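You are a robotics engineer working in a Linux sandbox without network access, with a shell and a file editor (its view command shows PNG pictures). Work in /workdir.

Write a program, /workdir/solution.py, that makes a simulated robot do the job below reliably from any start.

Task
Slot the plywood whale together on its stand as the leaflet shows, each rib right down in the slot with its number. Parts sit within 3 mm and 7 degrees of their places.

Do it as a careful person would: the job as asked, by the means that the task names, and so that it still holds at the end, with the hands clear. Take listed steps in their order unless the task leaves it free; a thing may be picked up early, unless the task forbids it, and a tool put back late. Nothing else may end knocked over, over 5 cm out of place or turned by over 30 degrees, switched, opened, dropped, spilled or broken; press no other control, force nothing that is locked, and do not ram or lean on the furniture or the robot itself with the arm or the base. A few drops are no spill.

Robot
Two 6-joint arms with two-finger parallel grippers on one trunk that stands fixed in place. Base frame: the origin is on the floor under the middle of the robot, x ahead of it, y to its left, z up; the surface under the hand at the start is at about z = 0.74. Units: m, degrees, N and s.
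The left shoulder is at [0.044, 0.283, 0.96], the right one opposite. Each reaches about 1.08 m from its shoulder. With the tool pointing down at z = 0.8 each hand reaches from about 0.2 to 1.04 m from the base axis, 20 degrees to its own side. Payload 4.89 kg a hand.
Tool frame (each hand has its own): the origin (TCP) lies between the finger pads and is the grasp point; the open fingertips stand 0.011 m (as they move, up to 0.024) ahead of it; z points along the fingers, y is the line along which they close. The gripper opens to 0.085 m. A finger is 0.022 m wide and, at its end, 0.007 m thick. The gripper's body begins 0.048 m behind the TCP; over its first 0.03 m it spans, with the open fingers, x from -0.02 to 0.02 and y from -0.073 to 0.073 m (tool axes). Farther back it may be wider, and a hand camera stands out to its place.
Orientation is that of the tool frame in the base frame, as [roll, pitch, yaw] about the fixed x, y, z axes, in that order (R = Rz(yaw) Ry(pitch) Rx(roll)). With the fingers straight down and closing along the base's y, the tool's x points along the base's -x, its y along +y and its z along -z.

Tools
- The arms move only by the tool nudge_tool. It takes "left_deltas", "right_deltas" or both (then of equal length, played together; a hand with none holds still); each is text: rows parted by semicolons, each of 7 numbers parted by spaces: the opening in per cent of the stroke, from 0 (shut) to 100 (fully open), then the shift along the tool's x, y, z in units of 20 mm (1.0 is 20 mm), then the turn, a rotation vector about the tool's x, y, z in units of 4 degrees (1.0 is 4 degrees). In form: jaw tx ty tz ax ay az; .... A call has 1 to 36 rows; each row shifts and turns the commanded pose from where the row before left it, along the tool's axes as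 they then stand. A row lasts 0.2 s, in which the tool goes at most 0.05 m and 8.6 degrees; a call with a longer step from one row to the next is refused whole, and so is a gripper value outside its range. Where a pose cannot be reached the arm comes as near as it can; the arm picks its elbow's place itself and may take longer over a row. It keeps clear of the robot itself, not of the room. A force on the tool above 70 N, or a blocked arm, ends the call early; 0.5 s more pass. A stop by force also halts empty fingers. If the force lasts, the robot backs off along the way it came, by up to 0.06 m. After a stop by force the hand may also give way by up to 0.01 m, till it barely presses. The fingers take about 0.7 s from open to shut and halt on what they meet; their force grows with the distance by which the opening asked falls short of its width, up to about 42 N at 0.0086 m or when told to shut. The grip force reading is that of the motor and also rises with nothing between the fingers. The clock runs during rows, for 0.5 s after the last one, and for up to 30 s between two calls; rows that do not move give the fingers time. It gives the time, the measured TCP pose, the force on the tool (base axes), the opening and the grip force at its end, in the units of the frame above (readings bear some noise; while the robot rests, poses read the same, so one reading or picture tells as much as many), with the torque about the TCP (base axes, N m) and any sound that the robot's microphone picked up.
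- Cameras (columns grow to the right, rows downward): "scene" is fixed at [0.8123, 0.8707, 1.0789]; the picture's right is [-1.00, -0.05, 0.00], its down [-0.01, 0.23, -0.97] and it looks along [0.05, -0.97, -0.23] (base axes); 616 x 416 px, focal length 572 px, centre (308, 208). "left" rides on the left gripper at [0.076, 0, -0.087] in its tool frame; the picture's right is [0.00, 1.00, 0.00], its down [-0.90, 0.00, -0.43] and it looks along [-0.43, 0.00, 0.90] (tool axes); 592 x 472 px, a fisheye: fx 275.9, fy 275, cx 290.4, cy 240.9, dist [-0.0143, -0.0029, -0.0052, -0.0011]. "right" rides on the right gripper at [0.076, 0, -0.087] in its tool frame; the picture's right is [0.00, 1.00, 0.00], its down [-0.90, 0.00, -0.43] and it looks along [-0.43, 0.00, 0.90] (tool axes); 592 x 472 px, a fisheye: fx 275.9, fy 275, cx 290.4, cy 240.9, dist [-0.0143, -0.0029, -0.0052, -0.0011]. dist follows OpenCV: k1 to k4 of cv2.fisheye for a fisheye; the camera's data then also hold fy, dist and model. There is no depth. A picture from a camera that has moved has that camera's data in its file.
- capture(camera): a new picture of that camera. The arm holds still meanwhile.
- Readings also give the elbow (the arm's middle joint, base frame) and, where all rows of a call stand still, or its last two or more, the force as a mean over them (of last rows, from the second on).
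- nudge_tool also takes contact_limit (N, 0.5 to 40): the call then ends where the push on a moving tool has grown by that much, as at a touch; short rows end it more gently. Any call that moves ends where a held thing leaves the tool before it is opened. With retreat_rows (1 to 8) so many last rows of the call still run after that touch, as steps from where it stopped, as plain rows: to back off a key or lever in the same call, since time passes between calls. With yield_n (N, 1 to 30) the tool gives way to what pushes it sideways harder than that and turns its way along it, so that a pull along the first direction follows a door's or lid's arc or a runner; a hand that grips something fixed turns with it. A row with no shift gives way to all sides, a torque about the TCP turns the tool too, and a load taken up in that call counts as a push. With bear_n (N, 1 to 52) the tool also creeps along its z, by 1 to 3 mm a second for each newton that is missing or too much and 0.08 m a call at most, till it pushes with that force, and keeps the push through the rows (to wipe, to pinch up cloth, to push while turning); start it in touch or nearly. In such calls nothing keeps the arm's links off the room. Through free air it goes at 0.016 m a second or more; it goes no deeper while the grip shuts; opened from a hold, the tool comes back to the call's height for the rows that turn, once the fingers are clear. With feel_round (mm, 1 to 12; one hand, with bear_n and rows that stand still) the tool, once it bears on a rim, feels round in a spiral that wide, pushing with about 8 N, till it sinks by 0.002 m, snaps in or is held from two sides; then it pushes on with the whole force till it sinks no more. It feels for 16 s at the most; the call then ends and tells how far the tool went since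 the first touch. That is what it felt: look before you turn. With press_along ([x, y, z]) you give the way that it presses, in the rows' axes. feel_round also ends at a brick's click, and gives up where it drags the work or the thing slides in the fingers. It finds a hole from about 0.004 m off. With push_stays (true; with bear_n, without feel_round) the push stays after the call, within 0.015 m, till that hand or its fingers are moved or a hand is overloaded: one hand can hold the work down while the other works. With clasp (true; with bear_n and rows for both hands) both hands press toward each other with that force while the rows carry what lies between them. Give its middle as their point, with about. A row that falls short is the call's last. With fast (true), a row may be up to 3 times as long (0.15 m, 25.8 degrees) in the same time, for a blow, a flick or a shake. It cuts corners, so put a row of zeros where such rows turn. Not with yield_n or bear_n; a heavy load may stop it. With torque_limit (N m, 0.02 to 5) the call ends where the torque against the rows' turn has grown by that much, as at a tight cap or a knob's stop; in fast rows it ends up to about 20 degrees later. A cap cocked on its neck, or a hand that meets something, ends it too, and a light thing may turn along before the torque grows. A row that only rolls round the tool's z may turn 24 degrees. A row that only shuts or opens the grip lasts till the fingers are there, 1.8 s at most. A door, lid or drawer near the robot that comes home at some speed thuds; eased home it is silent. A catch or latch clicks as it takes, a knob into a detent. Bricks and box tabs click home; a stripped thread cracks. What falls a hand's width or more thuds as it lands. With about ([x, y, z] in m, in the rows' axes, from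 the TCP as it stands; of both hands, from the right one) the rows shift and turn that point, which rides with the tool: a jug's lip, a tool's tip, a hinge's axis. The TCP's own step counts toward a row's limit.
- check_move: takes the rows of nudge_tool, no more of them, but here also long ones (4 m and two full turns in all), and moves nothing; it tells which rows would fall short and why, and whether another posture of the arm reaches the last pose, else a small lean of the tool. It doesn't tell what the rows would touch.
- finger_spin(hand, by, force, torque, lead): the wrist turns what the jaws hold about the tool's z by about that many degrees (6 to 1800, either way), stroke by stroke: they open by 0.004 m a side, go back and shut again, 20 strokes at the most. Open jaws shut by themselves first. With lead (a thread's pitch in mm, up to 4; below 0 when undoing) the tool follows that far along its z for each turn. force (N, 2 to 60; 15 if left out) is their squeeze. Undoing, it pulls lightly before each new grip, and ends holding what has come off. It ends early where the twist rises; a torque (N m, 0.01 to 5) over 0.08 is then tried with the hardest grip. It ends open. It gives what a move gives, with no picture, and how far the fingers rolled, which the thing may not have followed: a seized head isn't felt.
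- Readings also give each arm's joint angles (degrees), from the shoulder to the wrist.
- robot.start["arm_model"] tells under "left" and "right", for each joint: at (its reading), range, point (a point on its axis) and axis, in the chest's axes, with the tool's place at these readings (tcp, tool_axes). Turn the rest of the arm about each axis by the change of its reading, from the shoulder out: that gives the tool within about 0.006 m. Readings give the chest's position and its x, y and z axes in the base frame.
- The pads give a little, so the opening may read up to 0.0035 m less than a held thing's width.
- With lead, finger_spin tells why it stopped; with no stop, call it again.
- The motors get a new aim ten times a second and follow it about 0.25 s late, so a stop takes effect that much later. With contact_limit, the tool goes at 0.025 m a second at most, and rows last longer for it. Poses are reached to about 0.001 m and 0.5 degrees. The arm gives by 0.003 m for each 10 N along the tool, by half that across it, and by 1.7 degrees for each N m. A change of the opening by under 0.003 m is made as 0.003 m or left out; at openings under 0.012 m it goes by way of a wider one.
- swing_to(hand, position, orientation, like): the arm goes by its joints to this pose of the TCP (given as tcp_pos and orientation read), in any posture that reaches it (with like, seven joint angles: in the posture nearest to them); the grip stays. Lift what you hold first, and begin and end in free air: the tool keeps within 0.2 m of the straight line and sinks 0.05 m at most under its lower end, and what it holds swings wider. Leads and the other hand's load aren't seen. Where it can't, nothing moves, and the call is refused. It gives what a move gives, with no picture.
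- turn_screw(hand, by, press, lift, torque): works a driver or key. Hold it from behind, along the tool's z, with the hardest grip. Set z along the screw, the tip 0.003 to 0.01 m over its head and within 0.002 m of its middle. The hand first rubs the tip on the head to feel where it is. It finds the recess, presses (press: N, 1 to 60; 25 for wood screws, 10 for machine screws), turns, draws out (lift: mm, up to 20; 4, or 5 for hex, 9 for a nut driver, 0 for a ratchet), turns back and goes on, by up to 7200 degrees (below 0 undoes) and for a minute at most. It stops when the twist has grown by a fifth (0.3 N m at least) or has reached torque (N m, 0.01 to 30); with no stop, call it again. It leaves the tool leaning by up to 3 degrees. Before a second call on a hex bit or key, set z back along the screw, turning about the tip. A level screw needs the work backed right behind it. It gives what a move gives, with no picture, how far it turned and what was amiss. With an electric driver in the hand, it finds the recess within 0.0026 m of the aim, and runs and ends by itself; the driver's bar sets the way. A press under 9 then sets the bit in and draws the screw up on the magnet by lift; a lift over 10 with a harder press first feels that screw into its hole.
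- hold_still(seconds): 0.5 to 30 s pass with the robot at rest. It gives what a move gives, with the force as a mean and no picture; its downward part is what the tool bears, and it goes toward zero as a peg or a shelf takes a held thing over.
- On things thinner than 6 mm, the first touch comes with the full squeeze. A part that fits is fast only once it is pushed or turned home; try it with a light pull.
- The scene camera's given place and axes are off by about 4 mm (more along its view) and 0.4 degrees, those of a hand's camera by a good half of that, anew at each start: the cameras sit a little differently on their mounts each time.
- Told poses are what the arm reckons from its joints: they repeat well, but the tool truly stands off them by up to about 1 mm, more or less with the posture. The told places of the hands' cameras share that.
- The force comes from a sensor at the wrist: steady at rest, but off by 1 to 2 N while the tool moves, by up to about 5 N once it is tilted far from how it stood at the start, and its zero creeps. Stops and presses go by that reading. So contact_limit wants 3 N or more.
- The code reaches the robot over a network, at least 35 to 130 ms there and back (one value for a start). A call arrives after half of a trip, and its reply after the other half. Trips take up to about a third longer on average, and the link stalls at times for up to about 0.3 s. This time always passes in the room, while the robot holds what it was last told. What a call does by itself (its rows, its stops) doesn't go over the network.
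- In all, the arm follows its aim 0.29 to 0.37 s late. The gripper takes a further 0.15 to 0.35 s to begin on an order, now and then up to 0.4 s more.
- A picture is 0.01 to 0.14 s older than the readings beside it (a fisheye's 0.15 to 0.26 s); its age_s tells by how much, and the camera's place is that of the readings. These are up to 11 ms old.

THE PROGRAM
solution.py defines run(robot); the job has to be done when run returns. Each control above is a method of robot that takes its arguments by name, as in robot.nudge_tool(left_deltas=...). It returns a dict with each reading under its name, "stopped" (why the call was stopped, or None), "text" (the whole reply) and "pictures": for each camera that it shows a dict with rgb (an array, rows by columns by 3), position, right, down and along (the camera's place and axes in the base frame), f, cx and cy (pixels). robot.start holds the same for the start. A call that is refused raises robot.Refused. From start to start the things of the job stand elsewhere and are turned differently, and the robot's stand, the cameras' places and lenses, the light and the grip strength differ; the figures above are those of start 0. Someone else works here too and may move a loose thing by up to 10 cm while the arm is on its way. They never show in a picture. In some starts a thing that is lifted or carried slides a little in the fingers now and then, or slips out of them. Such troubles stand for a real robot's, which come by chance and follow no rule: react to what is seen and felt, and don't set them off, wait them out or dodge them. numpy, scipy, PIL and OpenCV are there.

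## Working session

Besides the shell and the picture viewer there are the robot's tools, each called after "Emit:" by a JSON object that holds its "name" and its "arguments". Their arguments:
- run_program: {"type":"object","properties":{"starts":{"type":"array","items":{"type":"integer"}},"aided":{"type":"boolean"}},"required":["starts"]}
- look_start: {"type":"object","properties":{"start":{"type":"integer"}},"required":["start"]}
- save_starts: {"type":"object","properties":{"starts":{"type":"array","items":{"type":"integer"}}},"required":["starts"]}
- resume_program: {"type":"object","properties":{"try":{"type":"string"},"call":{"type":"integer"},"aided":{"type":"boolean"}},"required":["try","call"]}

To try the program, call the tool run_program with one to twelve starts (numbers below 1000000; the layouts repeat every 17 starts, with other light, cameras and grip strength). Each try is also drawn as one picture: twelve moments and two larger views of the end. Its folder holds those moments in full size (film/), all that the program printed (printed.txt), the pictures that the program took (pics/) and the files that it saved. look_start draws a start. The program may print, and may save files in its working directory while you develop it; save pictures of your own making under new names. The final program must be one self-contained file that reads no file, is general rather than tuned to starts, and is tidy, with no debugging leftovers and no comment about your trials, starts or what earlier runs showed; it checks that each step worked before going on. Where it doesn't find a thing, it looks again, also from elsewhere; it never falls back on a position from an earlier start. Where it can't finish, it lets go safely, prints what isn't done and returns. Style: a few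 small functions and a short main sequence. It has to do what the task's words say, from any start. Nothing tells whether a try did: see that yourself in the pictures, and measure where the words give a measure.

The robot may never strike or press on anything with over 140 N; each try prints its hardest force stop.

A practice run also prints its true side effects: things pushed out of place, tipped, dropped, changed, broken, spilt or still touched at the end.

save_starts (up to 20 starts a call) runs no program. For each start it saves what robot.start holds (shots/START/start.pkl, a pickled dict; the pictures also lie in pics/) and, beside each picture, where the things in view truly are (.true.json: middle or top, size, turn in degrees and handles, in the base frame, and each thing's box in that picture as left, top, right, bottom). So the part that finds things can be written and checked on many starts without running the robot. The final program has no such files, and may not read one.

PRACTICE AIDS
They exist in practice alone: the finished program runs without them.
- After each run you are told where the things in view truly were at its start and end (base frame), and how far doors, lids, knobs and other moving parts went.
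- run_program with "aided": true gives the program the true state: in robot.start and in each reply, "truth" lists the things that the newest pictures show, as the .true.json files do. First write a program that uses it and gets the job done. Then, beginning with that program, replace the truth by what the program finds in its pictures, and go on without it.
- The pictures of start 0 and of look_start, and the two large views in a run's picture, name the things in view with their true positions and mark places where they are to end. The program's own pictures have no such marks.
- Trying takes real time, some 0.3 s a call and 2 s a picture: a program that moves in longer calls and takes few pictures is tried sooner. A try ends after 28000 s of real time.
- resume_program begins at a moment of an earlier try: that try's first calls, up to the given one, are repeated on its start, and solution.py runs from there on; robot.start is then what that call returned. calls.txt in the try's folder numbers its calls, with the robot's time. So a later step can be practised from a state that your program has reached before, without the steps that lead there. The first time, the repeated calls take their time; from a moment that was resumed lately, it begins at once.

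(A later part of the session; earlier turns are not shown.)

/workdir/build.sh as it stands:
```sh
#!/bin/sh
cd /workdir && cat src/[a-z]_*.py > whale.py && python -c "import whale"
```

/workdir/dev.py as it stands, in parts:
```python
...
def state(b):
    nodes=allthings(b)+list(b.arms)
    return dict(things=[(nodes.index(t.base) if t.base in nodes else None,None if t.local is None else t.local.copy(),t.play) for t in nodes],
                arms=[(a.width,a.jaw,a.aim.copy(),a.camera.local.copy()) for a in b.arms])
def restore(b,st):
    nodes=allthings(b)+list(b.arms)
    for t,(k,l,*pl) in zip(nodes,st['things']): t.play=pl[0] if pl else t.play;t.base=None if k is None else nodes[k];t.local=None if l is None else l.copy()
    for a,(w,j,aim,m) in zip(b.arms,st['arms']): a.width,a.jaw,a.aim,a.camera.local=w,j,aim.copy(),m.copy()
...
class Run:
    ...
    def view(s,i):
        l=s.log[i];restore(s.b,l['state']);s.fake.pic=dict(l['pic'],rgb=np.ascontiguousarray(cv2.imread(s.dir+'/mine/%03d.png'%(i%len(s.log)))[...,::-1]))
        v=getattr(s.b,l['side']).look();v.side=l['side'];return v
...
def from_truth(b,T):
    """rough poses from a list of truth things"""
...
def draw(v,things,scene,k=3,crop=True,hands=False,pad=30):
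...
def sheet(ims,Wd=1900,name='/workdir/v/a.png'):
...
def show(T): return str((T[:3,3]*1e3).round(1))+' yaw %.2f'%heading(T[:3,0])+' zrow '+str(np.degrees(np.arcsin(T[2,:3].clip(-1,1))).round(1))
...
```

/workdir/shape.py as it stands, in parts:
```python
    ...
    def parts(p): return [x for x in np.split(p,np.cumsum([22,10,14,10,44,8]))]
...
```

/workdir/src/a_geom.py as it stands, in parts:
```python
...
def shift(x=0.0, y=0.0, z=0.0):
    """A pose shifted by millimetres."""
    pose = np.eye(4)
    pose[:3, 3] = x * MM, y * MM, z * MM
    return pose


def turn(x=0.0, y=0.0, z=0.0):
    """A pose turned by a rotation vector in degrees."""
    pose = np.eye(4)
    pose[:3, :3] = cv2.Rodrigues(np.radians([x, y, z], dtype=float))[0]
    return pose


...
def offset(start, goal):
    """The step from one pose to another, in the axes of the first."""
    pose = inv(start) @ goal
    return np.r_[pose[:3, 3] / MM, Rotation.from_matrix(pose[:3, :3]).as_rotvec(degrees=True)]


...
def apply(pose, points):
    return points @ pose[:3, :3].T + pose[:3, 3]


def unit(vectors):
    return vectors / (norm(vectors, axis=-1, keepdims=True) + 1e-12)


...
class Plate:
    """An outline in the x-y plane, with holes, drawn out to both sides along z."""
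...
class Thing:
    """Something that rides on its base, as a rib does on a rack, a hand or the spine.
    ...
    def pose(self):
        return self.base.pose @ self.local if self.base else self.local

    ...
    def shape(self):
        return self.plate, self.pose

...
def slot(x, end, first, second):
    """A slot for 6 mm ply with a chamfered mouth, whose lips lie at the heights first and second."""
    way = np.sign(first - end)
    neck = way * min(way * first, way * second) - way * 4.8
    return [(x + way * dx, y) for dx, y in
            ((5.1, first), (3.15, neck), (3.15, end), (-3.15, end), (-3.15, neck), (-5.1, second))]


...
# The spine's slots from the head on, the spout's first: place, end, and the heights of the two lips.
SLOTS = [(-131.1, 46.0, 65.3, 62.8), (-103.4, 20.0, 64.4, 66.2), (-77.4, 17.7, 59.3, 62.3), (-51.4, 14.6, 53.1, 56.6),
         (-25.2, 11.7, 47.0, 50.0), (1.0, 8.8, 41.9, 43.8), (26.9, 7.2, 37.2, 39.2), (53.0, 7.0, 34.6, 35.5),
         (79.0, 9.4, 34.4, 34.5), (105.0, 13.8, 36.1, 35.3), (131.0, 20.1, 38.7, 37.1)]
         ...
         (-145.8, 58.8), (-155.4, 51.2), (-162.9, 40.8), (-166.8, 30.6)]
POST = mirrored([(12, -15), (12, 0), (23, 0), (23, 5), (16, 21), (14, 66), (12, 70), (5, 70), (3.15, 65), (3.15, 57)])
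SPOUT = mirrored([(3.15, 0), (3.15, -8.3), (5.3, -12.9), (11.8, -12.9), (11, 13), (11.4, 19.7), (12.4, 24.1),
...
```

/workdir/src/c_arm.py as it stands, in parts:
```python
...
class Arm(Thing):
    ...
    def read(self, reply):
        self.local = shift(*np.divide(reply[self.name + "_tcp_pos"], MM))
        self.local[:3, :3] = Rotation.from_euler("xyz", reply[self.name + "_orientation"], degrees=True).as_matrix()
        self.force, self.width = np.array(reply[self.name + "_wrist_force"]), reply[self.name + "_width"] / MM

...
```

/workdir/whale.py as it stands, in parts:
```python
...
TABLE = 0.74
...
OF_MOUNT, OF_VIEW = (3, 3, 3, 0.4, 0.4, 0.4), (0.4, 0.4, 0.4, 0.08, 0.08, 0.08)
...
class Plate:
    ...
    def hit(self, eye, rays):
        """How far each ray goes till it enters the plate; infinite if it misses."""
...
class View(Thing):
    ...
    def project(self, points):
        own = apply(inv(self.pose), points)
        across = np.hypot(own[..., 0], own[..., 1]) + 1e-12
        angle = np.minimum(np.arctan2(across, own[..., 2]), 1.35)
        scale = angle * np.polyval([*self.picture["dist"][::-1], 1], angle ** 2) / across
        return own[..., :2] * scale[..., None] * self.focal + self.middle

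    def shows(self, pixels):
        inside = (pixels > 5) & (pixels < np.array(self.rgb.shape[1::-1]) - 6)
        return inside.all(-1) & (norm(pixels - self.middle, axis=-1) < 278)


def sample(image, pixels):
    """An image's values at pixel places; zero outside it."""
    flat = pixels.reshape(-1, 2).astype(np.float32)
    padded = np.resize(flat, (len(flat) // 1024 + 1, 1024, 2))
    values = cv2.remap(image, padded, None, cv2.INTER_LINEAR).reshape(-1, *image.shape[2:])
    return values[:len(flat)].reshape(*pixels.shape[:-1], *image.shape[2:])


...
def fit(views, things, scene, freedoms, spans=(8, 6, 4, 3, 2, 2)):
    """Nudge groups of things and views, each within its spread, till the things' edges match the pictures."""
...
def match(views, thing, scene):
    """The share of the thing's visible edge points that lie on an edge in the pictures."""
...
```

Emit:
{"name": "run_program", "arguments": {"starts": [18,19,20,21,22,23,24,25], "aided": true}}

```text
start 18: the program ran to its end; ended at 25 s after 18 calls; force stops 0; side effects: none; picture: runs/014_start18/film.png
truly, at the start (base frame, m): whale stand middle [0.807, -0.069, 0.752], turned -84.0 degrees; forked post middle [0.683, 0.309, 0.788], turned -3.0 degrees; forked post middle [0.681, -0.389, 0.788], turned 10.0 degrees; whale spine middle [0.909, -0.016, 0.798], turned -90.0 degrees; whale rib middle [0.831, 0.278, 0.793], turned -3.0 degrees; whale rib middle [0.844, -0.451, 0.791], turned 10.0 degrees; whale rib middle [0.754, -0.367, 0.788], turned 10.0 degrees; whale rib middle [0.751, 0.182, 0.785], turned -3.0 degrees; whale rib middle [0.826, -0.345, 0.782], turned 10.0 degrees; whale rib middle [0.826, 0.17, 0.778], turned -3.0 degrees; whale rib middle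 [0.771, -0.471, 0.775], turned 10.0 degrees; whale rib middle [0.757, 0.287, 0.771], turned -3.0 degrees; whale rib middle [0.696, -0.478, 0.768], turned 10.0 degrees; whale rib middle [0.679, 0.236, 0.764], turned -3.0 degrees; water spout middle [0.675, 0.169, 0.779], turned -3.0 degrees; tail fluke middle [0.957, -0.387, 0.757], turned 0.0 degrees
truly, at the end (base frame, m): whale stand middle [0.807, -0.069, 0.752], turned -84.0 degrees; forked post middle [0.683, 0.309, 0.788], turned -3.0 degrees; forked post middle [0.681, -0.389, 0.788], turned 10.0 degrees; whale spine middle [0.909, -0.016, 0.798], turned -90.0 degrees; whale rib middle [0.831, 0.278, 0.793], turned -3.0 degrees; whale rib middle [0.844, -0.451, 0.791], turned 10.0 degrees; whale rib middle [0.754, -0.367, 0.788], turned 10.0 degrees; whale rib middle [0.751, 0.182, 0.785], turned -3.0 degrees; whale rib middle [0.826, -0.345, 0.782], turned 10.0 degrees; whale rib middle [0.826, 0.17, 0.778], turned -3.0 degrees; whale rib middle [0.771, -0.471, 0.775], turned 10.0 degrees; whale rib middle [0.757, 0.287, 0.771], turned -3.0 degrees; whale rib middle [0.696, -0.478, 0.768], turned 10.0 degrees; whale rib middle [0.679, 0.236, 0.764], turned -3.0 degrees; water spout middle [0.675, 0.169, 0.779], turned -3.0 degrees; tail fluke middle [0.957, -0.387, 0.757], turned 0.0 degrees

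start 19: the program ran to its end; ended at 25 s after 18 calls; force stops 0; side effects: none; picture: runs/014_start19/film.png
truly, at the start (base frame, m): whale stand middle [0.828, -0.021, 0.752], turned -79.0 degrees; forked post middle [0.788, 0.374, 0.788], turned 0.0 degrees; forked post middle [0.724, -0.268, 0.788], turned 5.0 degrees; whale spine middle [1.008, -0.035, 0.798], turned -78.0 degrees; whale rib middle [0.938, 0.351, 0.793], turned 0.0 degrees; whale rib middle [0.881, -0.344, 0.791], turned 5.0 degrees; whale rib middle [0.798, -0.253, 0.788], turned 5.0 degrees; whale rib middle [0.863, 0.251, 0.785], turned 0.0 degrees; whale rib middle [0.872, -0.236, 0.782], turned 5.0 degrees; whale rib middle [0.938, 0.243, 0.778], turned 0.0 degrees; whale rib middle [0.807, -0.357, 0.775], turned 5.0 degrees; whale rib middle [0.863, 0.356, 0.771], turned 0.0 degrees; whale rib middle [0.732, -0.358, 0.768], turned 5.0 degrees; whale rib middle [0.788, 0.301, 0.764], turned 0.0 degrees; water spout middle [0.788, 0.234, 0.779], turned 0.0 degrees; tail fluke middle [1.052, -0.334, 0.757], turned -30.0 degrees
truly, at the end (base frame, m): whale stand middle [0.828, -0.021, 0.752], turned -79.0 degrees; forked post middle [0.788, 0.374, 0.788], turned 0.0 degrees; forked post middle [0.724, -0.268, 0.788], turned 5.0 degrees; whale spine middle [1.008, -0.035, 0.798], turned -78.0 degrees; whale rib middle [0.938, 0.351, 0.793], turned 0.0 degrees; whale rib middle [0.881, -0.344, 0.791], turned 5.0 degrees; whale rib middle [0.798, -0.253, 0.788], turned 5.0 degrees; whale rib middle [0.863, 0.251, 0.785], turned 0.0 degrees; whale rib middle [0.872, -0.236, 0.782], turned 5.0 degrees; whale rib middle [0.938, 0.243, 0.778], turned 0.0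 degrees; whale rib middle [0.807, -0.357, 0.775], turned 5.0 degrees; whale rib middle [0.863, 0.356, 0.771], turned 0.0 degrees; whale rib middle [0.732, -0.358, 0.768], turned 5.0 degrees; whale rib middle [0.788, 0.301, 0.764], turned 0.0 degrees; water spout middle [0.788, 0.234, 0.779], turned 0.0 degrees; tail fluke middle [1.052, -0.334, 0.757], turned -30.0 degrees

start 20: the program ran to its end; ended at 25 s after 18 calls; force stops 0; side effects: none; picture: runs/014_start20/film.png
truly, at the start (base frame, m): whale stand middle [0.763, 0.004, 0.752], turned -68.0 degrees; forked post middle [0.73, 0.353, 0.788], turned -2.0 degrees; forked post middle [0.713, -0.22, 0.788], turned -13.0 degrees; whale spine middle [0.961, -0.048, 0.798], turned -89.0 degrees; whale rib middle [0.879, 0.325, 0.793], turned -2.0 degrees; whale rib middle [0.841, -0.339, 0.791], turned -13.0 degrees; whale rib middle [0.789, -0.227, 0.788], turned -13.0 degrees; whale rib middle [0.801, 0.227, 0.785], turned -2.0 degrees; whale rib middle [0.864, -0.234, 0.782], turned -13.0 degrees; whale rib middle [0.875, 0.217, 0.778], turned -2.0 degrees; whale rib middle [0.766, -0.329, 0.775], turned -13.0 degrees; whale rib middle [0.804, 0.332, 0.771], turned -2.0 degrees; whale rib middle [0.694, -0.308, 0.768], turned -13.0 degrees; whale rib middle [0.727, 0.28, 0.764], turned -2.0 degrees; water spout middle [0.725, 0.213, 0.779], turned -2.0 degrees; tail fluke middle [0.946, -0.349, 0.757], turned -2.0 degrees
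truly, at the end (base frame, m): whale stand middle [0.763, 0.004, 0.752], turned -68.0 degrees; forked post middle [0.73, 0.353, 0.788], turned -2.0 degrees; forked post middle [0.713, -0.22, 0.788], turned -13.0 degrees; whale spine middle [0.961, -0.048, 0.798], turned -89.0 degrees; whale rib middle [0.879, 0.325, 0.793], turned -2.0 degrees; whale rib middle [0.841, -0.339, 0.791], turned -13.0 degrees; whale rib middle [0.789, -0.227, 0.788], turned -13.0 degrees; whale rib middle [0.801, 0.227, 0.785], turned -2.0 degrees; whale rib middle [0.864, -0.234, 0.782], turned -13.0 degrees; whale rib middle [0.875, 0.217, 0.778], turned -2.0 degrees; whale rib middle [0.766, -0.329, 0.775], turned -13.0 degrees; whale rib middle [0.804, 0.332, 0.771], turned -2.0 degrees; whale rib middle [0.694, -0.308, 0.768], turned -13.0 degrees; whale rib middle [0.727, 0.28, 0.764], turned -2.0 degrees; water spout middle [0.725, 0.213, 0.779], turned -2.0 degrees; tail fluke middle [0.946, -0.349, 0.757], turned -2.0 degrees

start 21: the program ran to its end; ended at 25 s after 18 calls; force stops 0; side effects: none; picture: runs/014_start21/film.png
truly, at the start (base frame, m): whale stand middle [0.85, -0.111, 0.752], turned -107.0 degrees; forked post middle [0.697, 0.222, 0.788], turned 19.0 degrees; forked post middle [0.725, -0.379, 0.788], turned -16.0 degrees; whale spine middle [0.984, -0.109, 0.798], turned -90.0 degrees; whale rib middle [0.847, 0.248, 0.793], turned 19.0 degrees; whale rib middle [0.846, -0.504, 0.791], turned -16.0 degrees; whale rib middle [0.8, -0.39, 0.788], turned -16.0 degrees; whale rib middle [0.808, 0.129, 0.785], turned 19.0 degrees; whale rib middle [0.875, -0.4, 0.782], turned -16.0 degrees; whale rib middle [0.882, 0.146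, 0.778], turned 19.0 degrees; whale rib middle [0.772, -0.491, 0.775], turned -16.0 degrees; whale rib middle [0.774, 0.229, 0.771], turned 19.0 degrees; whale rib middle [0.701, -0.466, 0.768], turned -16.0 degrees; whale rib middle [0.721, 0.153, 0.764], turned 19.0 degrees; water spout middle [0.742, 0.09, 0.779], turned 19.0 degrees; tail fluke middle [1.069, -0.42, 0.757], turned 14.0 degrees
truly, at the end (base frame, m): whale stand middle [0.85, -0.111, 0.752], turned -107.0 degrees; forked post middle [0.697, 0.222, 0.788], turned 19.0 degrees; forked post middle [0.725, -0.379, 0.788], turned -16.0 degrees; whale spine middle [0.984, -0.109, 0.798], turned -90.0 degrees; whale rib middle [0.847, 0.248, 0.793], turned 19.0 degrees; whale rib middle [0.846, -0.504, 0.791], turned -16.0 degrees; whale rib middle [0.8, -0.39, 0.788], turned -16.0 degrees; whale rib middle [0.808, 0.129, 0.785], turned 19.0 degrees; whale rib middle [0.875, -0.4, 0.782], turned -16.0 degrees; whale rib middle [0.882, 0.146, 0.778], turned 19.0 degrees; whale rib middle [0.772, -0.491, 0.775], turned -16.0 degrees; whale rib middle [0.774, 0.229, 0.771], turned 19.0 degrees; whale rib middle [0.701, -0.466, 0.768], turned -16.0 degrees; whale rib middle [0.721, 0.153, 0.764], turned 19.0 degrees; water spout middle [0.742, 0.09, 0.779], turned 19.0 degrees; tail fluke middle [1.069, -0.42, 0.757], turned 14.0 degrees

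start 22: the program ran to its end; ended at 26 s after 18 calls; force stops 0; side effects: none; picture: runs/014_start22/film.png
truly, at the start (base frame, m): whale stand middle [0.832, 0.028, 0.752], turned -90.0 degrees; forked post middle [0.695, 0.374, 0.788], turned -4.0 degrees; forked post middle [0.641, -0.294, 0.788], turned -4.0 degrees; whale spine middle [0.953, 0.056, 0.798], turned -87.0 degrees; whale rib middle [0.842, 0.339, 0.793], turned -4.0 degrees; whale rib middle [0.784, -0.393, 0.791], turned -4.0 degrees; whale rib middle [0.717, -0.29, 0.788], turned -4.0 degrees; whale rib middle [0.76, 0.245, 0.785], turned -4.0 degrees; whale rib middle [0.792, -0.286, 0.782], turned -4.0 degrees; whale rib middle [0.834, 0.231, 0.778], turned -4.0 degrees; whale rib middle [0.709, -0.394, 0.775], turned -4.0 degrees; whale rib middle [0.768, 0.35, 0.771], turned -4.0 degrees; whale rib middle [0.635, -0.384, 0.768], turned -4.0 degrees; whale rib middle [0.689, 0.301, 0.764], turned -4.0 degrees; water spout middle [0.684, 0.234, 0.779], turned -4.0 degrees; tail fluke middle [0.887, -0.349, 0.757], turned 4.0 degrees
truly, at the end (base frame, m): whale stand middle [0.832, 0.028, 0.752], turned -90.0 degrees; forked post middle [0.695, 0.374, 0.788], turned -4.0 degrees; forked post middle [0.641, -0.294, 0.788], turned -4.0 degrees; whale spine middle [0.953, 0.056, 0.798], turned -87.0 degrees; whale rib middle [0.842, 0.339, 0.793], turned -4.0 degrees; whale rib middle [0.784, -0.393, 0.791], turned -4.0 degrees; whale rib middle [0.717, -0.29, 0.788], turned -4.0 degrees; whale rib middle [0.76, 0.245, 0.785], turned -4.0 degrees; whale rib middle [0.792, -0.286, 0.782], turned -4.0 degrees; whale rib middle [0.834, 0.231, 0.778],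 turned -4.0 degrees; whale rib middle [0.709, -0.394, 0.775], turned -4.0 degrees; whale rib middle [0.768, 0.35, 0.771], turned -4.0 degrees; whale rib middle [0.635, -0.384, 0.768], turned -4.0 degrees; whale rib middle [0.689, 0.301, 0.764], turned -4.0 degrees; water spout middle [0.684, 0.234, 0.779], turned -4.0 degrees; tail fluke middle [0.887, -0.349, 0.757], turned 4.0 degrees

start 23: the program ran to its end; ended at 26 s after 18 calls; force stops 0; side effects: none; picture: runs/014_start23/film.png
truly, at the start (base frame, m): whale stand middle [0.778, -0.079, 0.752], turned -78.0 degrees; forked post middle [0.672, 0.261, 0.788], turned 1.0 degrees; forked post middle [0.7, -0.33, 0.788], turned -27.0 degrees; whale spine middle [0.95, -0.025, 0.798], turned -84.0 degrees; whale rib middle [0.822, 0.239, 0.793], turned 1.0 degrees; whale rib middle [0.794, -0.476, 0.791], turned -27.0 degrees; whale rib middle [0.771, -0.355, 0.788], turned -27.0 degrees; whale rib middle [0.748, 0.138, 0.785], turned 1.0 degrees; whale rib middle [0.842, -0.38, 0.782], turned -27.0 degrees; whale rib middle [0.823, 0.131, 0.778], turned 1.0 degrees; whale rib middle [0.724, -0.448, 0.775], turned -27.0 degrees; whale rib middle [0.747, 0.244, 0.771], turned 1.0 degrees; whale rib middle [0.659, -0.41, 0.768], turned -27.0 degrees; whale rib middle [0.672, 0.188, 0.764], turned 1.0 degrees; water spout middle [0.673, 0.121, 0.779], turned 1.0 degrees; tail fluke middle [0.928, -0.36, 0.757], turned -2.0 degrees
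truly, at the end (base frame, m): whale stand middle [0.778, -0.079, 0.752], turned -78.0 degrees; forked post middle [0.672, 0.261, 0.788], turned 1.0 degrees; forked post middle [0.7, -0.33, 0.788], turned -27.0 degrees; whale spine middle [0.95, -0.025, 0.798], turned -84.0 degrees; whale rib middle [0.822, 0.239, 0.793], turned 1.0 degrees; whale rib middle [0.794, -0.476, 0.791], turned -27.0 degrees; whale rib middle [0.771, -0.355, 0.788], turned -27.0 degrees; whale rib middle [0.748, 0.138, 0.785], turned 1.0 degrees; whale rib middle [0.842, -0.38, 0.782], turned -27.0 degrees; whale rib middle [0.823, 0.131, 0.778], turned 1.0 degrees; whale rib middle [0.724, -0.448, 0.775], turned -27.0 degrees; whale rib middle [0.747, 0.244, 0.771], turned 1.0 degrees; whale rib middle [0.659, -0.41, 0.768], turned -27.0 degrees; whale rib middle [0.672, 0.188, 0.764], turned 1.0 degrees; water spout middle [0.673, 0.121, 0.779], turned 1.0 degrees; tail fluke middle [0.928, -0.36, 0.757], turned -2.0 degrees

start 24: the program ran to its end; ended at 25 s after 18 calls; force stops 0; side effects: none; picture: runs/014_start24/film.png
truly, at the start (base frame, m): whale stand middle [0.743, -0.017, 0.752], turned -70.0 degrees; forked post middle [0.724, 0.348, 0.788], turned 5.0 degrees; forked post middle [0.69, -0.255, 0.788], turned -13.0 degrees; whale spine middle [0.944, 0.077, 0.798], turned -93.0 degrees; whale rib middle [0.876, 0.338, 0.793], turned 5.0 degrees; whale rib middle [0.817, -0.374, 0.791], turned -13.0 degrees; whale rib middle [0.765, -0.262, 0.788], turned -13.0 degrees; whale rib middle [0.81, 0.232, 0.785], turned 5.0 degrees; whale rib middle [0.841, -0.269, 0.782], turned -13.0 degrees; whale rib middle [0.885, 0.231, 0.778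], turned 5.0 degrees; whale rib middle [0.742, -0.365, 0.775], turned -13.0 degrees; whale rib middle [0.801, 0.337, 0.771], turned 5.0 degrees; whale rib middle [0.67, -0.343, 0.768], turned -13.0 degrees; whale rib middle [0.731, 0.275, 0.764], turned 5.0 degrees; water spout middle [0.737, 0.208, 0.779], turned 5.0 degrees; tail fluke middle [0.957, -0.358, 0.757], turned -24.0 degrees
truly, at the end (base frame, m): whale stand middle [0.743, -0.017, 0.752], turned -70.0 degrees; forked post middle [0.724, 0.348, 0.788], turned 5.0 degrees; forked post middle [0.69, -0.255, 0.788], turned -13.0 degrees; whale spine middle [0.944, 0.077, 0.798], turned -93.0 degrees; whale rib middle [0.876, 0.338, 0.793], turned 5.0 degrees; whale rib middle [0.817, -0.374, 0.791], turned -13.0 degrees; whale rib middle [0.765, -0.262, 0.788], turned -13.0 degrees; whale rib middle [0.81, 0.232, 0.785], turned 5.0 degrees; whale rib middle [0.841, -0.269, 0.782], turned -13.0 degrees; whale rib middle [0.885, 0.231, 0.778], turned 5.0 degrees; whale rib middle [0.742, -0.365, 0.775], turned -13.0 degrees; whale rib middle [0.801, 0.337, 0.771], turned 5.0 degrees; whale rib middle [0.67, -0.343, 0.768], turned -13.0 degrees; whale rib middle [0.731, 0.275, 0.764], turned 5.0 degrees; water spout middle [0.737, 0.208, 0.779], turned 5.0 degrees; tail fluke middle [0.957, -0.358, 0.757], turned -24.0 degrees

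start 25: the program ran to its end; ended at 27 s after 18 calls; force stops 0; side effects: none; picture: runs/014_start25/film.png
truly, at the start (base frame, m): whale stand middle [0.844, 0.052, 0.752], turned -97.0 degrees; forked post middle [0.691, 0.381, 0.788], turned 13.0 degrees; forked post middle [0.729, -0.195, 0.788], turned -16.0 degrees; whale spine middle [0.977, 0.092, 0.798], turned -96.0 degrees; whale rib middle [0.842, 0.392, 0.793], turned 13.0 degrees; whale rib middle [0.848, -0.322, 0.791], turned -16.0 degrees; whale rib middle [0.803, -0.207, 0.788], turned -16.0 degrees; whale rib middle [0.791, 0.278, 0.785], turned 13.0 degrees; whale rib middle [0.878, -0.218, 0.782], turned -16.0 degrees; whale rib middle [0.866, 0.287, 0.778], turned 13.0 degrees; whale rib middle [0.774, -0.307, 0.775], turned -16.0 degrees; whale rib middle [0.768, 0.381, 0.771], turned 13.0 degrees; whale rib middle [0.703, -0.281, 0.768], turned -16.0 degrees; whale rib middle [0.707, 0.31, 0.764], turned 13.0 degrees; water spout middle [0.722, 0.245, 0.779], turned 13.0 degrees; tail fluke middle [1.018, -0.212, 0.757], turned -6.0 degrees
truly, at the end (base frame, m): whale stand middle [0.844, 0.052, 0.752], turned -97.0 degrees; forked post middle [0.691, 0.381, 0.788], turned 13.0 degrees; forked post middle [0.729, -0.195, 0.788], turned -16.0 degrees; whale spine middle [0.977, 0.092, 0.798], turned -96.0 degrees; whale rib middle [0.842, 0.392, 0.793], turned 13.0 degrees; whale rib middle [0.848, -0.322, 0.791], turned -16.0 degrees; whale rib middle [0.803, -0.207, 0.788], turned -16.0 degrees; whale rib middle [0.791, 0.278, 0.785], turned 13.0 degrees; whale rib middle [0.878, -0.218, 0.782], turned -16.0 degrees; whale rib middle [0.866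, 0.287, 0.778], turned 13.0 degrees; whale rib middle [0.774, -0.307, 0.775], turned -16.0 degrees; whale rib middle [0.768, 0.381, 0.771], turned 13.0 degrees; whale rib middle [0.703, -0.281, 0.768], turned -16.0 degrees; whale rib middle [0.707, 0.31, 0.764], turned 13.0 degrees; water spout middle [0.722, 0.245, 0.779], turned 13.0 degrees; tail fluke middle [1.018, -0.212, 0.757], turned -6.0 degrees
```

```bash
cd /workdir; python - <<'E'
import re
s=open('src/a_geom.py').read()
a=s.index('SLOTS = [');b=s.index('POST = mirrored')
s=s[:a]+'''SLOTS = [(-131.5, 44.0, 64.0, 61.0), (-103.6, 18.0, 63.5, 64.7), (-77.5, 16.4, 59.2, 60.8), (-51.5, 13.6, 54.1, 56.0),
         (-25.5, 10.6, 48.1, 50.4), (0.5, 8.2, 42.1, 44.4), (26.5, 6.9, 37.6, 39.1), (52.5, 7.2, 34.7, 35.6),
         (78.5, 9.8, 34.3, 34.6), (104.5, 14.4, 35.7, 35.3), (130.5, 20.8, 38.9, 37.9)]
POST_AT, NOTCH_HEIGHT, TENON_AT = 91, 58, (186.5, 68.6)
SPINE = [(-168.4, 19.4), (-167.1, 4.8), (-163.1, -7.6), (-154.1, -18.8), (-144.9, -24.6), (-130.4, -27.6),
         *slot(-POST_AT, 0, -27.6, -27.6), (-20.6, -27.5), (19, -25.3), (48.5, -21.3), (68.9, -16.8),
         *slot(POST_AT, 0, -11.9, -9), (117.4, -1.5), (138.2, 7), (156.6, 15.6), (175.6, 27.4), (188.1, 39.2),
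         (197.6, 52.6), (201, 66.3), (201, 68.6), (195.5, 68.6), (195.5, 78.8), (193.5, 82.8), (179.5, 82.8),
         (177.5, 78.8), (177.5, 68.6), (171.5, 68.6), (167.9, 60.1), (162.8, 53.4), (154.5, 47.4), (144.5, 42.5),
         *[point for cut in SLOTS[::-1] for point in slot(*cut)], (-146.1, 56.9), (-155.8, 49.7), (-163.4, 39.6),
         (-166.8, 29)]
'''+s[b:]
open('src/a_geom.py','w').write(s)
E
./build.sh; python - <<'E'
from dev import *
ims=[]
for n in range(18,26):
    for i in (0,5): ims.append(cv2.resize(cv2.imread('runs/014_start%d/mine/%03d.png'%(n,i))[::-1,::-1],None,fx=.75,fy=.75))
sheet(ims)
R=Run('runs/014_start18');print([(l['side'],len(l['truth'] or [])) for l in R.log])
E
```

```text
[('left', 16), ('left', 16), ('left', 16), ('left', 16), ('right', 16), ('right', 16), ('right', 16), ('right', 16)]
```

View /workdir/v/a.png

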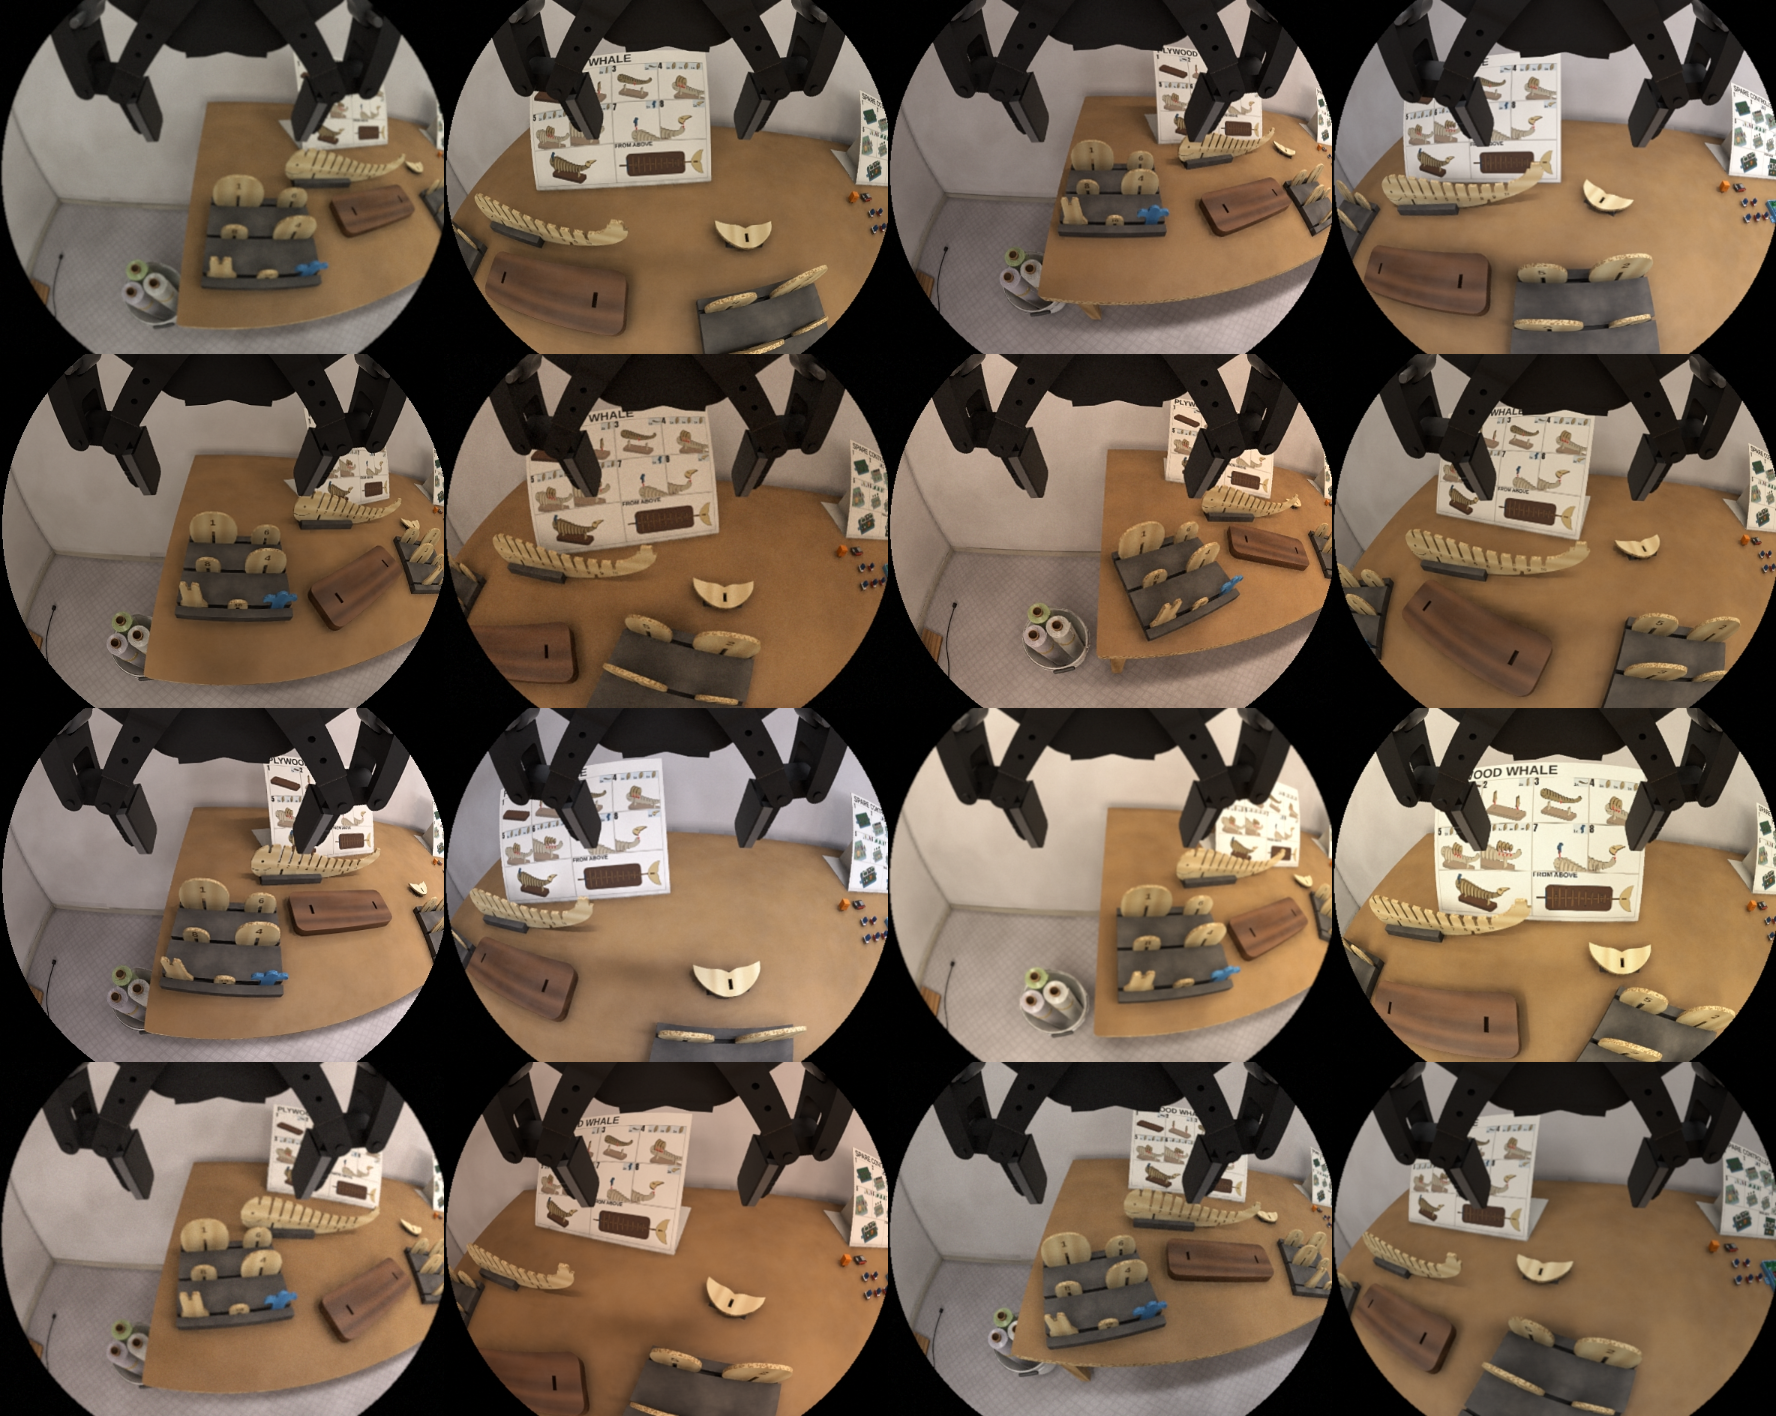

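```bash
cd /workdir; cat > ref.py <<'E'
from dev import *
for n in range(18,26):
    R=Run('runs/014_start%d'%n);V=[R.view(i) for i in range(8)];b=R.b;from_truth(b,R.log[0]['truth'])
    things=[t for t in b.scene if t is not b.block]
    fit(V,things,b.scene,[([t],t.play) for t in things]+[([a.camera]+[v for v in V if v.side==a.name],OF_MOUNT) for a in b.arms])
    pickle.dump((state(b),[v.local for v in V]),open('cal_s%d.pkl'%n,'wb'))
    print(n,' '.join('%.2f'%match(V,t,b.scene) for t in b.scene),offset(b.holder.pose@turn(y=-90),b.spine.pose).round(1),offset(b.fluke.pose,b.block.pose).round(1)[:3],'%.1f'%(b.fluke.pose[2,3]*1e3))
    if n==18:
        for p in b.parts[:-1]: print(p.name,(p.local[:3,3]*1e3).round(1),round(p.plate.low[1]*1e3,1))
E
time python ref.py
cat > col.py <<'E'
from dev import *
def load(n):
    R=Run('runs/014_start%d'%n);V=[R.view(i) for i in range(8)];st,L=pickle.load(open('cal_s%d.pkl'%n,'rb'));restore(R.b,st)
    for v,l in zip(V,L): v.local=l
    return R.b,V
def rays(v,px):
    d=(px-v.middle)/v.focal;r=norm(d,axis=-1,keepdims=True);a=np.linspace(0,1.35,200);th=np.interp(r,a*np.polyval([*v.picture['dist'][::-1],1],a**2),a)
    return np.concatenate([unit(d)*np.sin(th),np.cos(th)],-1)@v.pose[:3,:3].T
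if __name__=='__main__':
  S={}
  for n in range(18,26):
    b,V=load(n)
    for k,v in enumerate(V):
        px=np.mgrid[8:584:3,8:464:3].reshape(2,-1).T.astype(float);px=px[v.shows(px)];d=rays(v,px);e=v.pose[:3,3]
        shapes=[t.shape for t in b.scene]+v.hands
        D=np.array([p.hit(apply(inv(T),e),d@T[:3,:3]) for p,T in shapes]);w=D.argmin(0);w[np.isinf(D.min(0))]=-1
        P=e+d*((TABLE-e[2])/np.minimum(d[:,2],-1e-3))[:,None];tab=(w<0)&(P[:,0]>.62)&(P[:,0]<1.05)&(abs(P[:,1])<.4)
        L=np.log(sample(cv2.GaussianBlur(v.rgb,(0,0),1),px)+8);ref=np.median(L[tab],0);L-=ref
        F=np.c_[L[:,1],L[:,0]-L[:,1],L[:,2]-L[:,1]]
        S.setdefault('table',[]).append(np.percentile(F[tab],[10,50,90],axis=0));S.setdefault('ref',[]).append(np.exp([ref]*3)-8)
        for j,t in enumerate(b.scene):
            if (w==j).sum()>30: S.setdefault(t.name.split()[0],[]).append(np.percentile(F[w==j],[20,50,80],axis=0))
        off=(w<0)&(P[:,1]>.7)
        if off.sum()>30: S.setdefault('floor',[]).append(np.percentile(F[off],[20,50,80],axis=0))
  for k,a in S.items():
    a=np.array(a);print('%-7s'%k,'lo',a[:,0].mean(0),'med',a[:,1].mean(0),'hi',a[:,2].mean(0),'med range',a[:,1].min(0),a[:,1].max(0))
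E
python col.py
```

```text
18 0.82 0.83 0.90 0.88 0.53 0.92 0.85 0.83 0.88 0.88 0.87 0.86 0.85 0.86 0.80 0.90 0.88 0.80 0.82 0.68 [61.1 26.  -0.5 -0.5 -0.2 -3.5] [ -0.4   6.1 -10. ] 757.0
post 1 [-75.   15.  -68.4] -15.0
post 2 [-75.   15.1 -39.9] -15.0
spine [ 0.5 26.  61.1] -27.6
rib 1 [ 75.1  47.  -45.1] -47.0
rib 2 [75.  45.2 48.2] -45.0
rib 3 [ -0.1  42.7 -49.9] -42.5
rib 4 [ 0.1 39.3 55.2] -39.0
rib 5 [ 75.1  35.7 -59.7] -35.5
rib 6 [75.1 32.2 62.6] -32.0
rib 7 [-0.  29.1 55.6] -29.0
rib 8 [  0.1  25.6 -50.4] -25.5
rib 9 [-75.   22.1  50.7] -22.0
rib 10 [-75.   18.5   4.8] -18.5
spout [-75.   13.   72.1] -12.9
19 0.90 0.87 0.87 0.89 0.58 0.94 0.88 0.83 0.84 0.80 0.91 0.93 0.84 0.90 0.90 0.90 0.83 0.92 0.84 0.64 [60.9 26.1 -0.4 -0.3 -0.1 -3.5] [  1.3   5.9 -10. ] 757.0
20 0.83 0.87 0.89 0.88 0.51 0.90 0.95 0.85 0.81 0.84 0.85 0.91 0.81 0.82 0.92 0.91 0.95 0.97 0.84 0.78 [60.9 26.4 -0.3 -0.3 -0.1 -3.5] [  0.1   5.5 -10. ] 757.0
21 0.89 0.88 0.91 0.91 0.60 0.93 0.89 0.84 0.80 0.77 0.92 0.91 0.79 0.84 0.84 0.86 0.81 0.90 0.86 0.71 [60.9 26.5 -0.2 -0.3 -0.1 -3.5] [ -1.    5.5 -10. ] 757.0
22 0.86 0.89 0.91 0.92 0.47 0.96 0.81 0.83 0.91 0.83 0.95 0.92 0.83 0.90 0.78 0.87 0.92 0.89 0.83 0.70 [61.3 26.5 -0.2 -0.2 -0.1 -3.4] [ -0.5   6.4 -10. ] 757.0
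23 0.85 0.82 0.88 0.88 0.53 0.89 0.90 0.82 0.82 0.85 0.93 0.87 0.87 0.82 0.84 0.92 0.91 0.91 0.91 0.73 [61.  26.1 -0.4 -0.4 -0.1 -3.6] [ -0.7   6.1 -10. ] 757.0
24 0.78 0.82 0.88 0.84 0.52 0.90 0.87 0.82 0.86 0.82 0.82 0.88 0.79 0.89 0.89 0.96 0.84 0.90 0.82 0.67 [61.3 26.1 -0.3 -0.5 -0.1 -3.5] [  1.9   6.5 -10. ] 757.0
25 0.85 0.86 0.86 0.91 0.68 0.86 0.91 0.82 0.87 0.82 0.88 0.90 0.76 0.80 0.84 0.91 0.92 0.94 0.82 0.71 [61.4 26.3 -0.3 -0.7 -0.1 -3.4] [  0.2   6.5 -10. ] 757.0
table   lo [-0.22 -0.06 -0.04] med [ 0.    0.   -0.01] hi [0.15 0.02 0.1 ] med range [-0.   -0.01 -0.12] [0.   0.08 0.02]
ref     lo [142.59 106.32  70.93] med [142.59 106.32  70.93] hi [142.59 106.32  70.93] med range [115.04  79.5   46.51] [183.78 143.05 102.71]
stand   lo [-0.46  0.03  0.04] med [-0.31  0.05  0.09] hi [-0.22  0.08  0.12] med range [-0.5  -0.02 -0.07] [-0.02  0.15  0.19]
rack    lo [-0.7  -0.18  0.2 ] med [-0.45 -0.16  0.26] hi [-0.31 -0.13  0.28] med range [-0.88 -0.2   0.08] [-0.16 -0.07  0.3 ]
holder  lo [-0.75 -0.17  0.17] med [-0.59 -0.16  0.24] hi [-0.42 -0.11  0.26] med range [-0.84 -0.18  0.12] [-0.34 -0.05  0.28]
post    lo [-0.04 -0.11  0.01] med [ 0.13 -0.1   0.04] hi [ 0.23 -0.08  0.07] med range [-0.15 -0.13 -0.08] [ 0.31 -0.    0.08]
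spine   lo [ 0.12 -0.12  0.02] med [ 0.26 -0.1   0.04] hi [ 0.34 -0.09  0.07] med range [ 0.07 -0.13 -0.09] [ 0.44 -0.02  0.09]
rib     lo [-0.09 -0.12  0.02] med [ 0.09 -0.1   0.04] hi [ 0.22 -0.08  0.07] med range [-0.4  -0.13 -0.09] [0.37 0.   0.09]
spout   lo [-0.38 -0.71  0.55] med [-0.21 -0.66  0.6 ] hi [-0.07 -0.54  0.63] med range [-0.4  -0.74  0.47] [-0.06 -0.55  0.65]
floor   lo [ 0.26 -0.21  0.31] med [ 0.33 -0.2   0.31] hi [ 0.37 -0.2   0.32] med range [ 0.02 -0.23  0.19] [ 0.6  -0.11  0.35]
fluke   lo [ 0.35 -0.16  0.07] med [ 0.53 -0.14  0.09] hi [ 0.59 -0.11  0.12] med range [ 0.4  -0.18  0.05] [ 0.71 -0.11  0.15]
real	0m51.871s
user	1m0.764s
sys	0m0.164s
```

```bash
cd /workdir; cat > top.py <<'E'
from col import *
ims=[]
for n in range(18,26):
    b,V=load(n)
    g=np.mgrid[1400:750:-2,400:-600:-2].transpose(1,2,0)*1e-3;P=np.concatenate([g,np.full(g.shape[:2]+(1,),.741)],-1)
    im=np.ascontiguousarray(sample(V[5].rgb,V[5].project(P))[...,::-1]).astype(np.uint8)
    for x in (1000,1100,1200,1300): cv2.line(im,(0,(1400-x)//2),(500,(1400-x)//2),(255,0,0),1)
    cv2.line(im,(200,0),(200,400),(255,0,0),1)
    s=apply(b.spine.pose,np.array([[-.168,0,0],[.2,0,0]]))*1e3
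    cv2.line(im,*[(int((400-p[1])/2),int((1400-p[0])/2)) for p in s],(0,0,255),2)
    ims.append(im)
sheet(ims,2000)
E
python top.py
```

```text
(no output)
```

View /workdir/v/a.png

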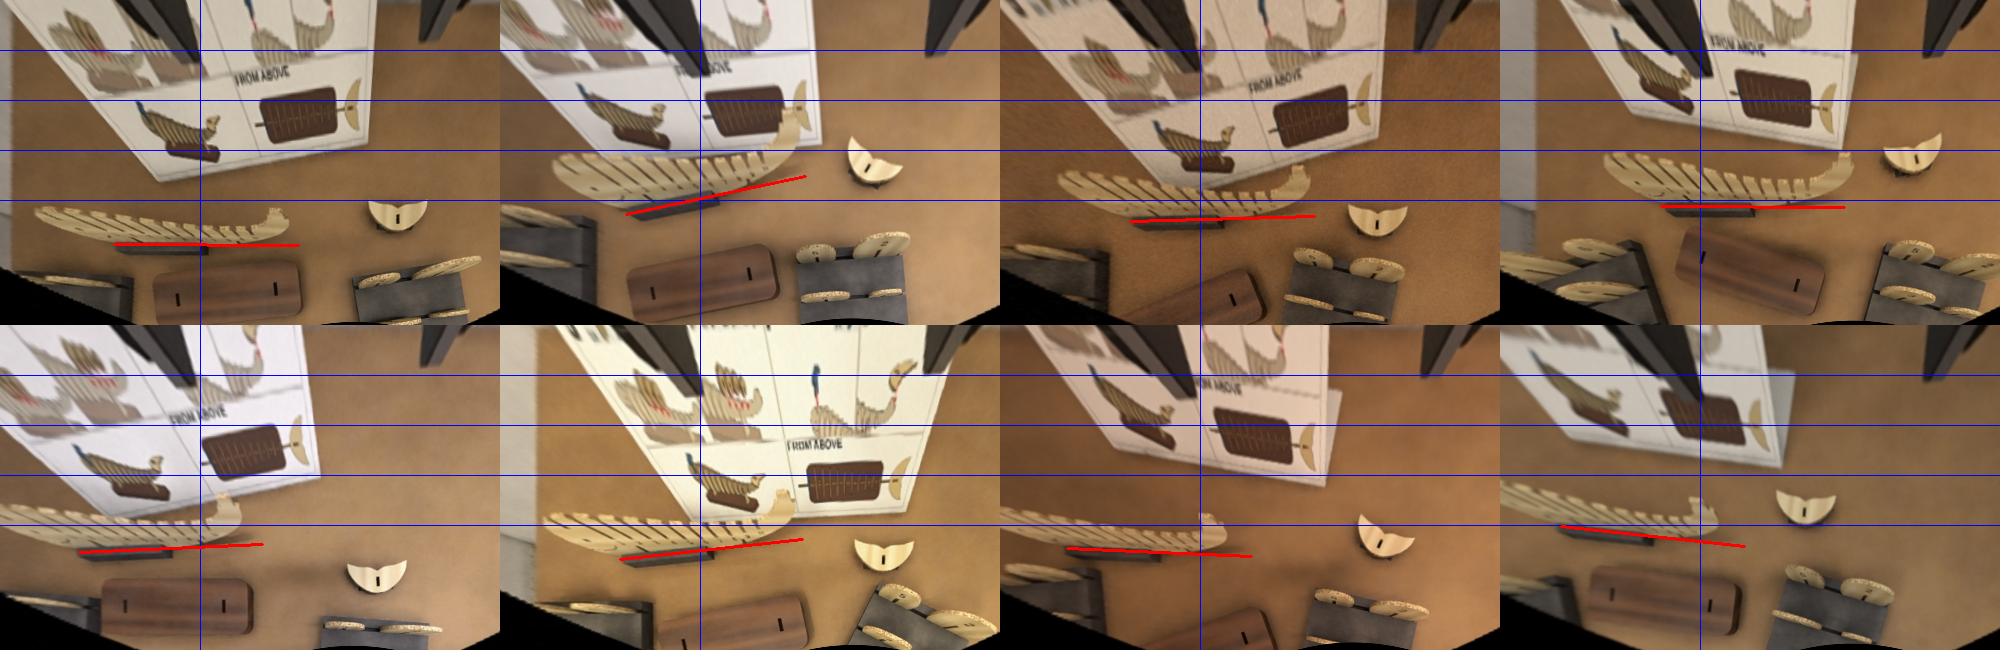

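```bash
cd /workdir; cat > leaf.py <<'E'
from col import *
b,V=load(18)
best=[]
for lean in (20,25,30,35,40):
    t=Thing('leaflet',Plate(box(-210,210,0,297),2,spacing=8),None,shift(1075,-128,742)@turn(z=-80)@turn(x=90-lean))
    fit(V,[t],b.scene+[t],[([t],(10,10,3,5,5,5))],(16,12,8,6,4,3,2));print(lean,show(t.pose),match(V,t,b.scene+[t]));best.append((match(V,t,b.scene+[t]),lean,t))
t=max(best)[2]
sheet([draw(V[i],[t],b.scene+[t],1.5) for i in (1,2,5,6)])
E
python leaf.py
```

```text
20 [1072.2 -126.9  743.4] yaw -79.62 zrow [ 0.1 60.3 29.7] 0.9754105
25 [1072.1 -126.9  743.5] yaw -79.62 zrow [ 0.1 60.3 29.7] 0.9754065
30 [1072.  -126.9  743.5] yaw -79.62 zrow [ 0.1 60.2 29.8] 0.97541296
35 [1071.9 -126.9  743.6] yaw -79.62 zrow [ 0.1 60.2 29.8] 0.9754063
40 [1071.9 -126.9  743.6] yaw -79.63 zrow [ 0.1 60.1 29.9] 0.97541016
```

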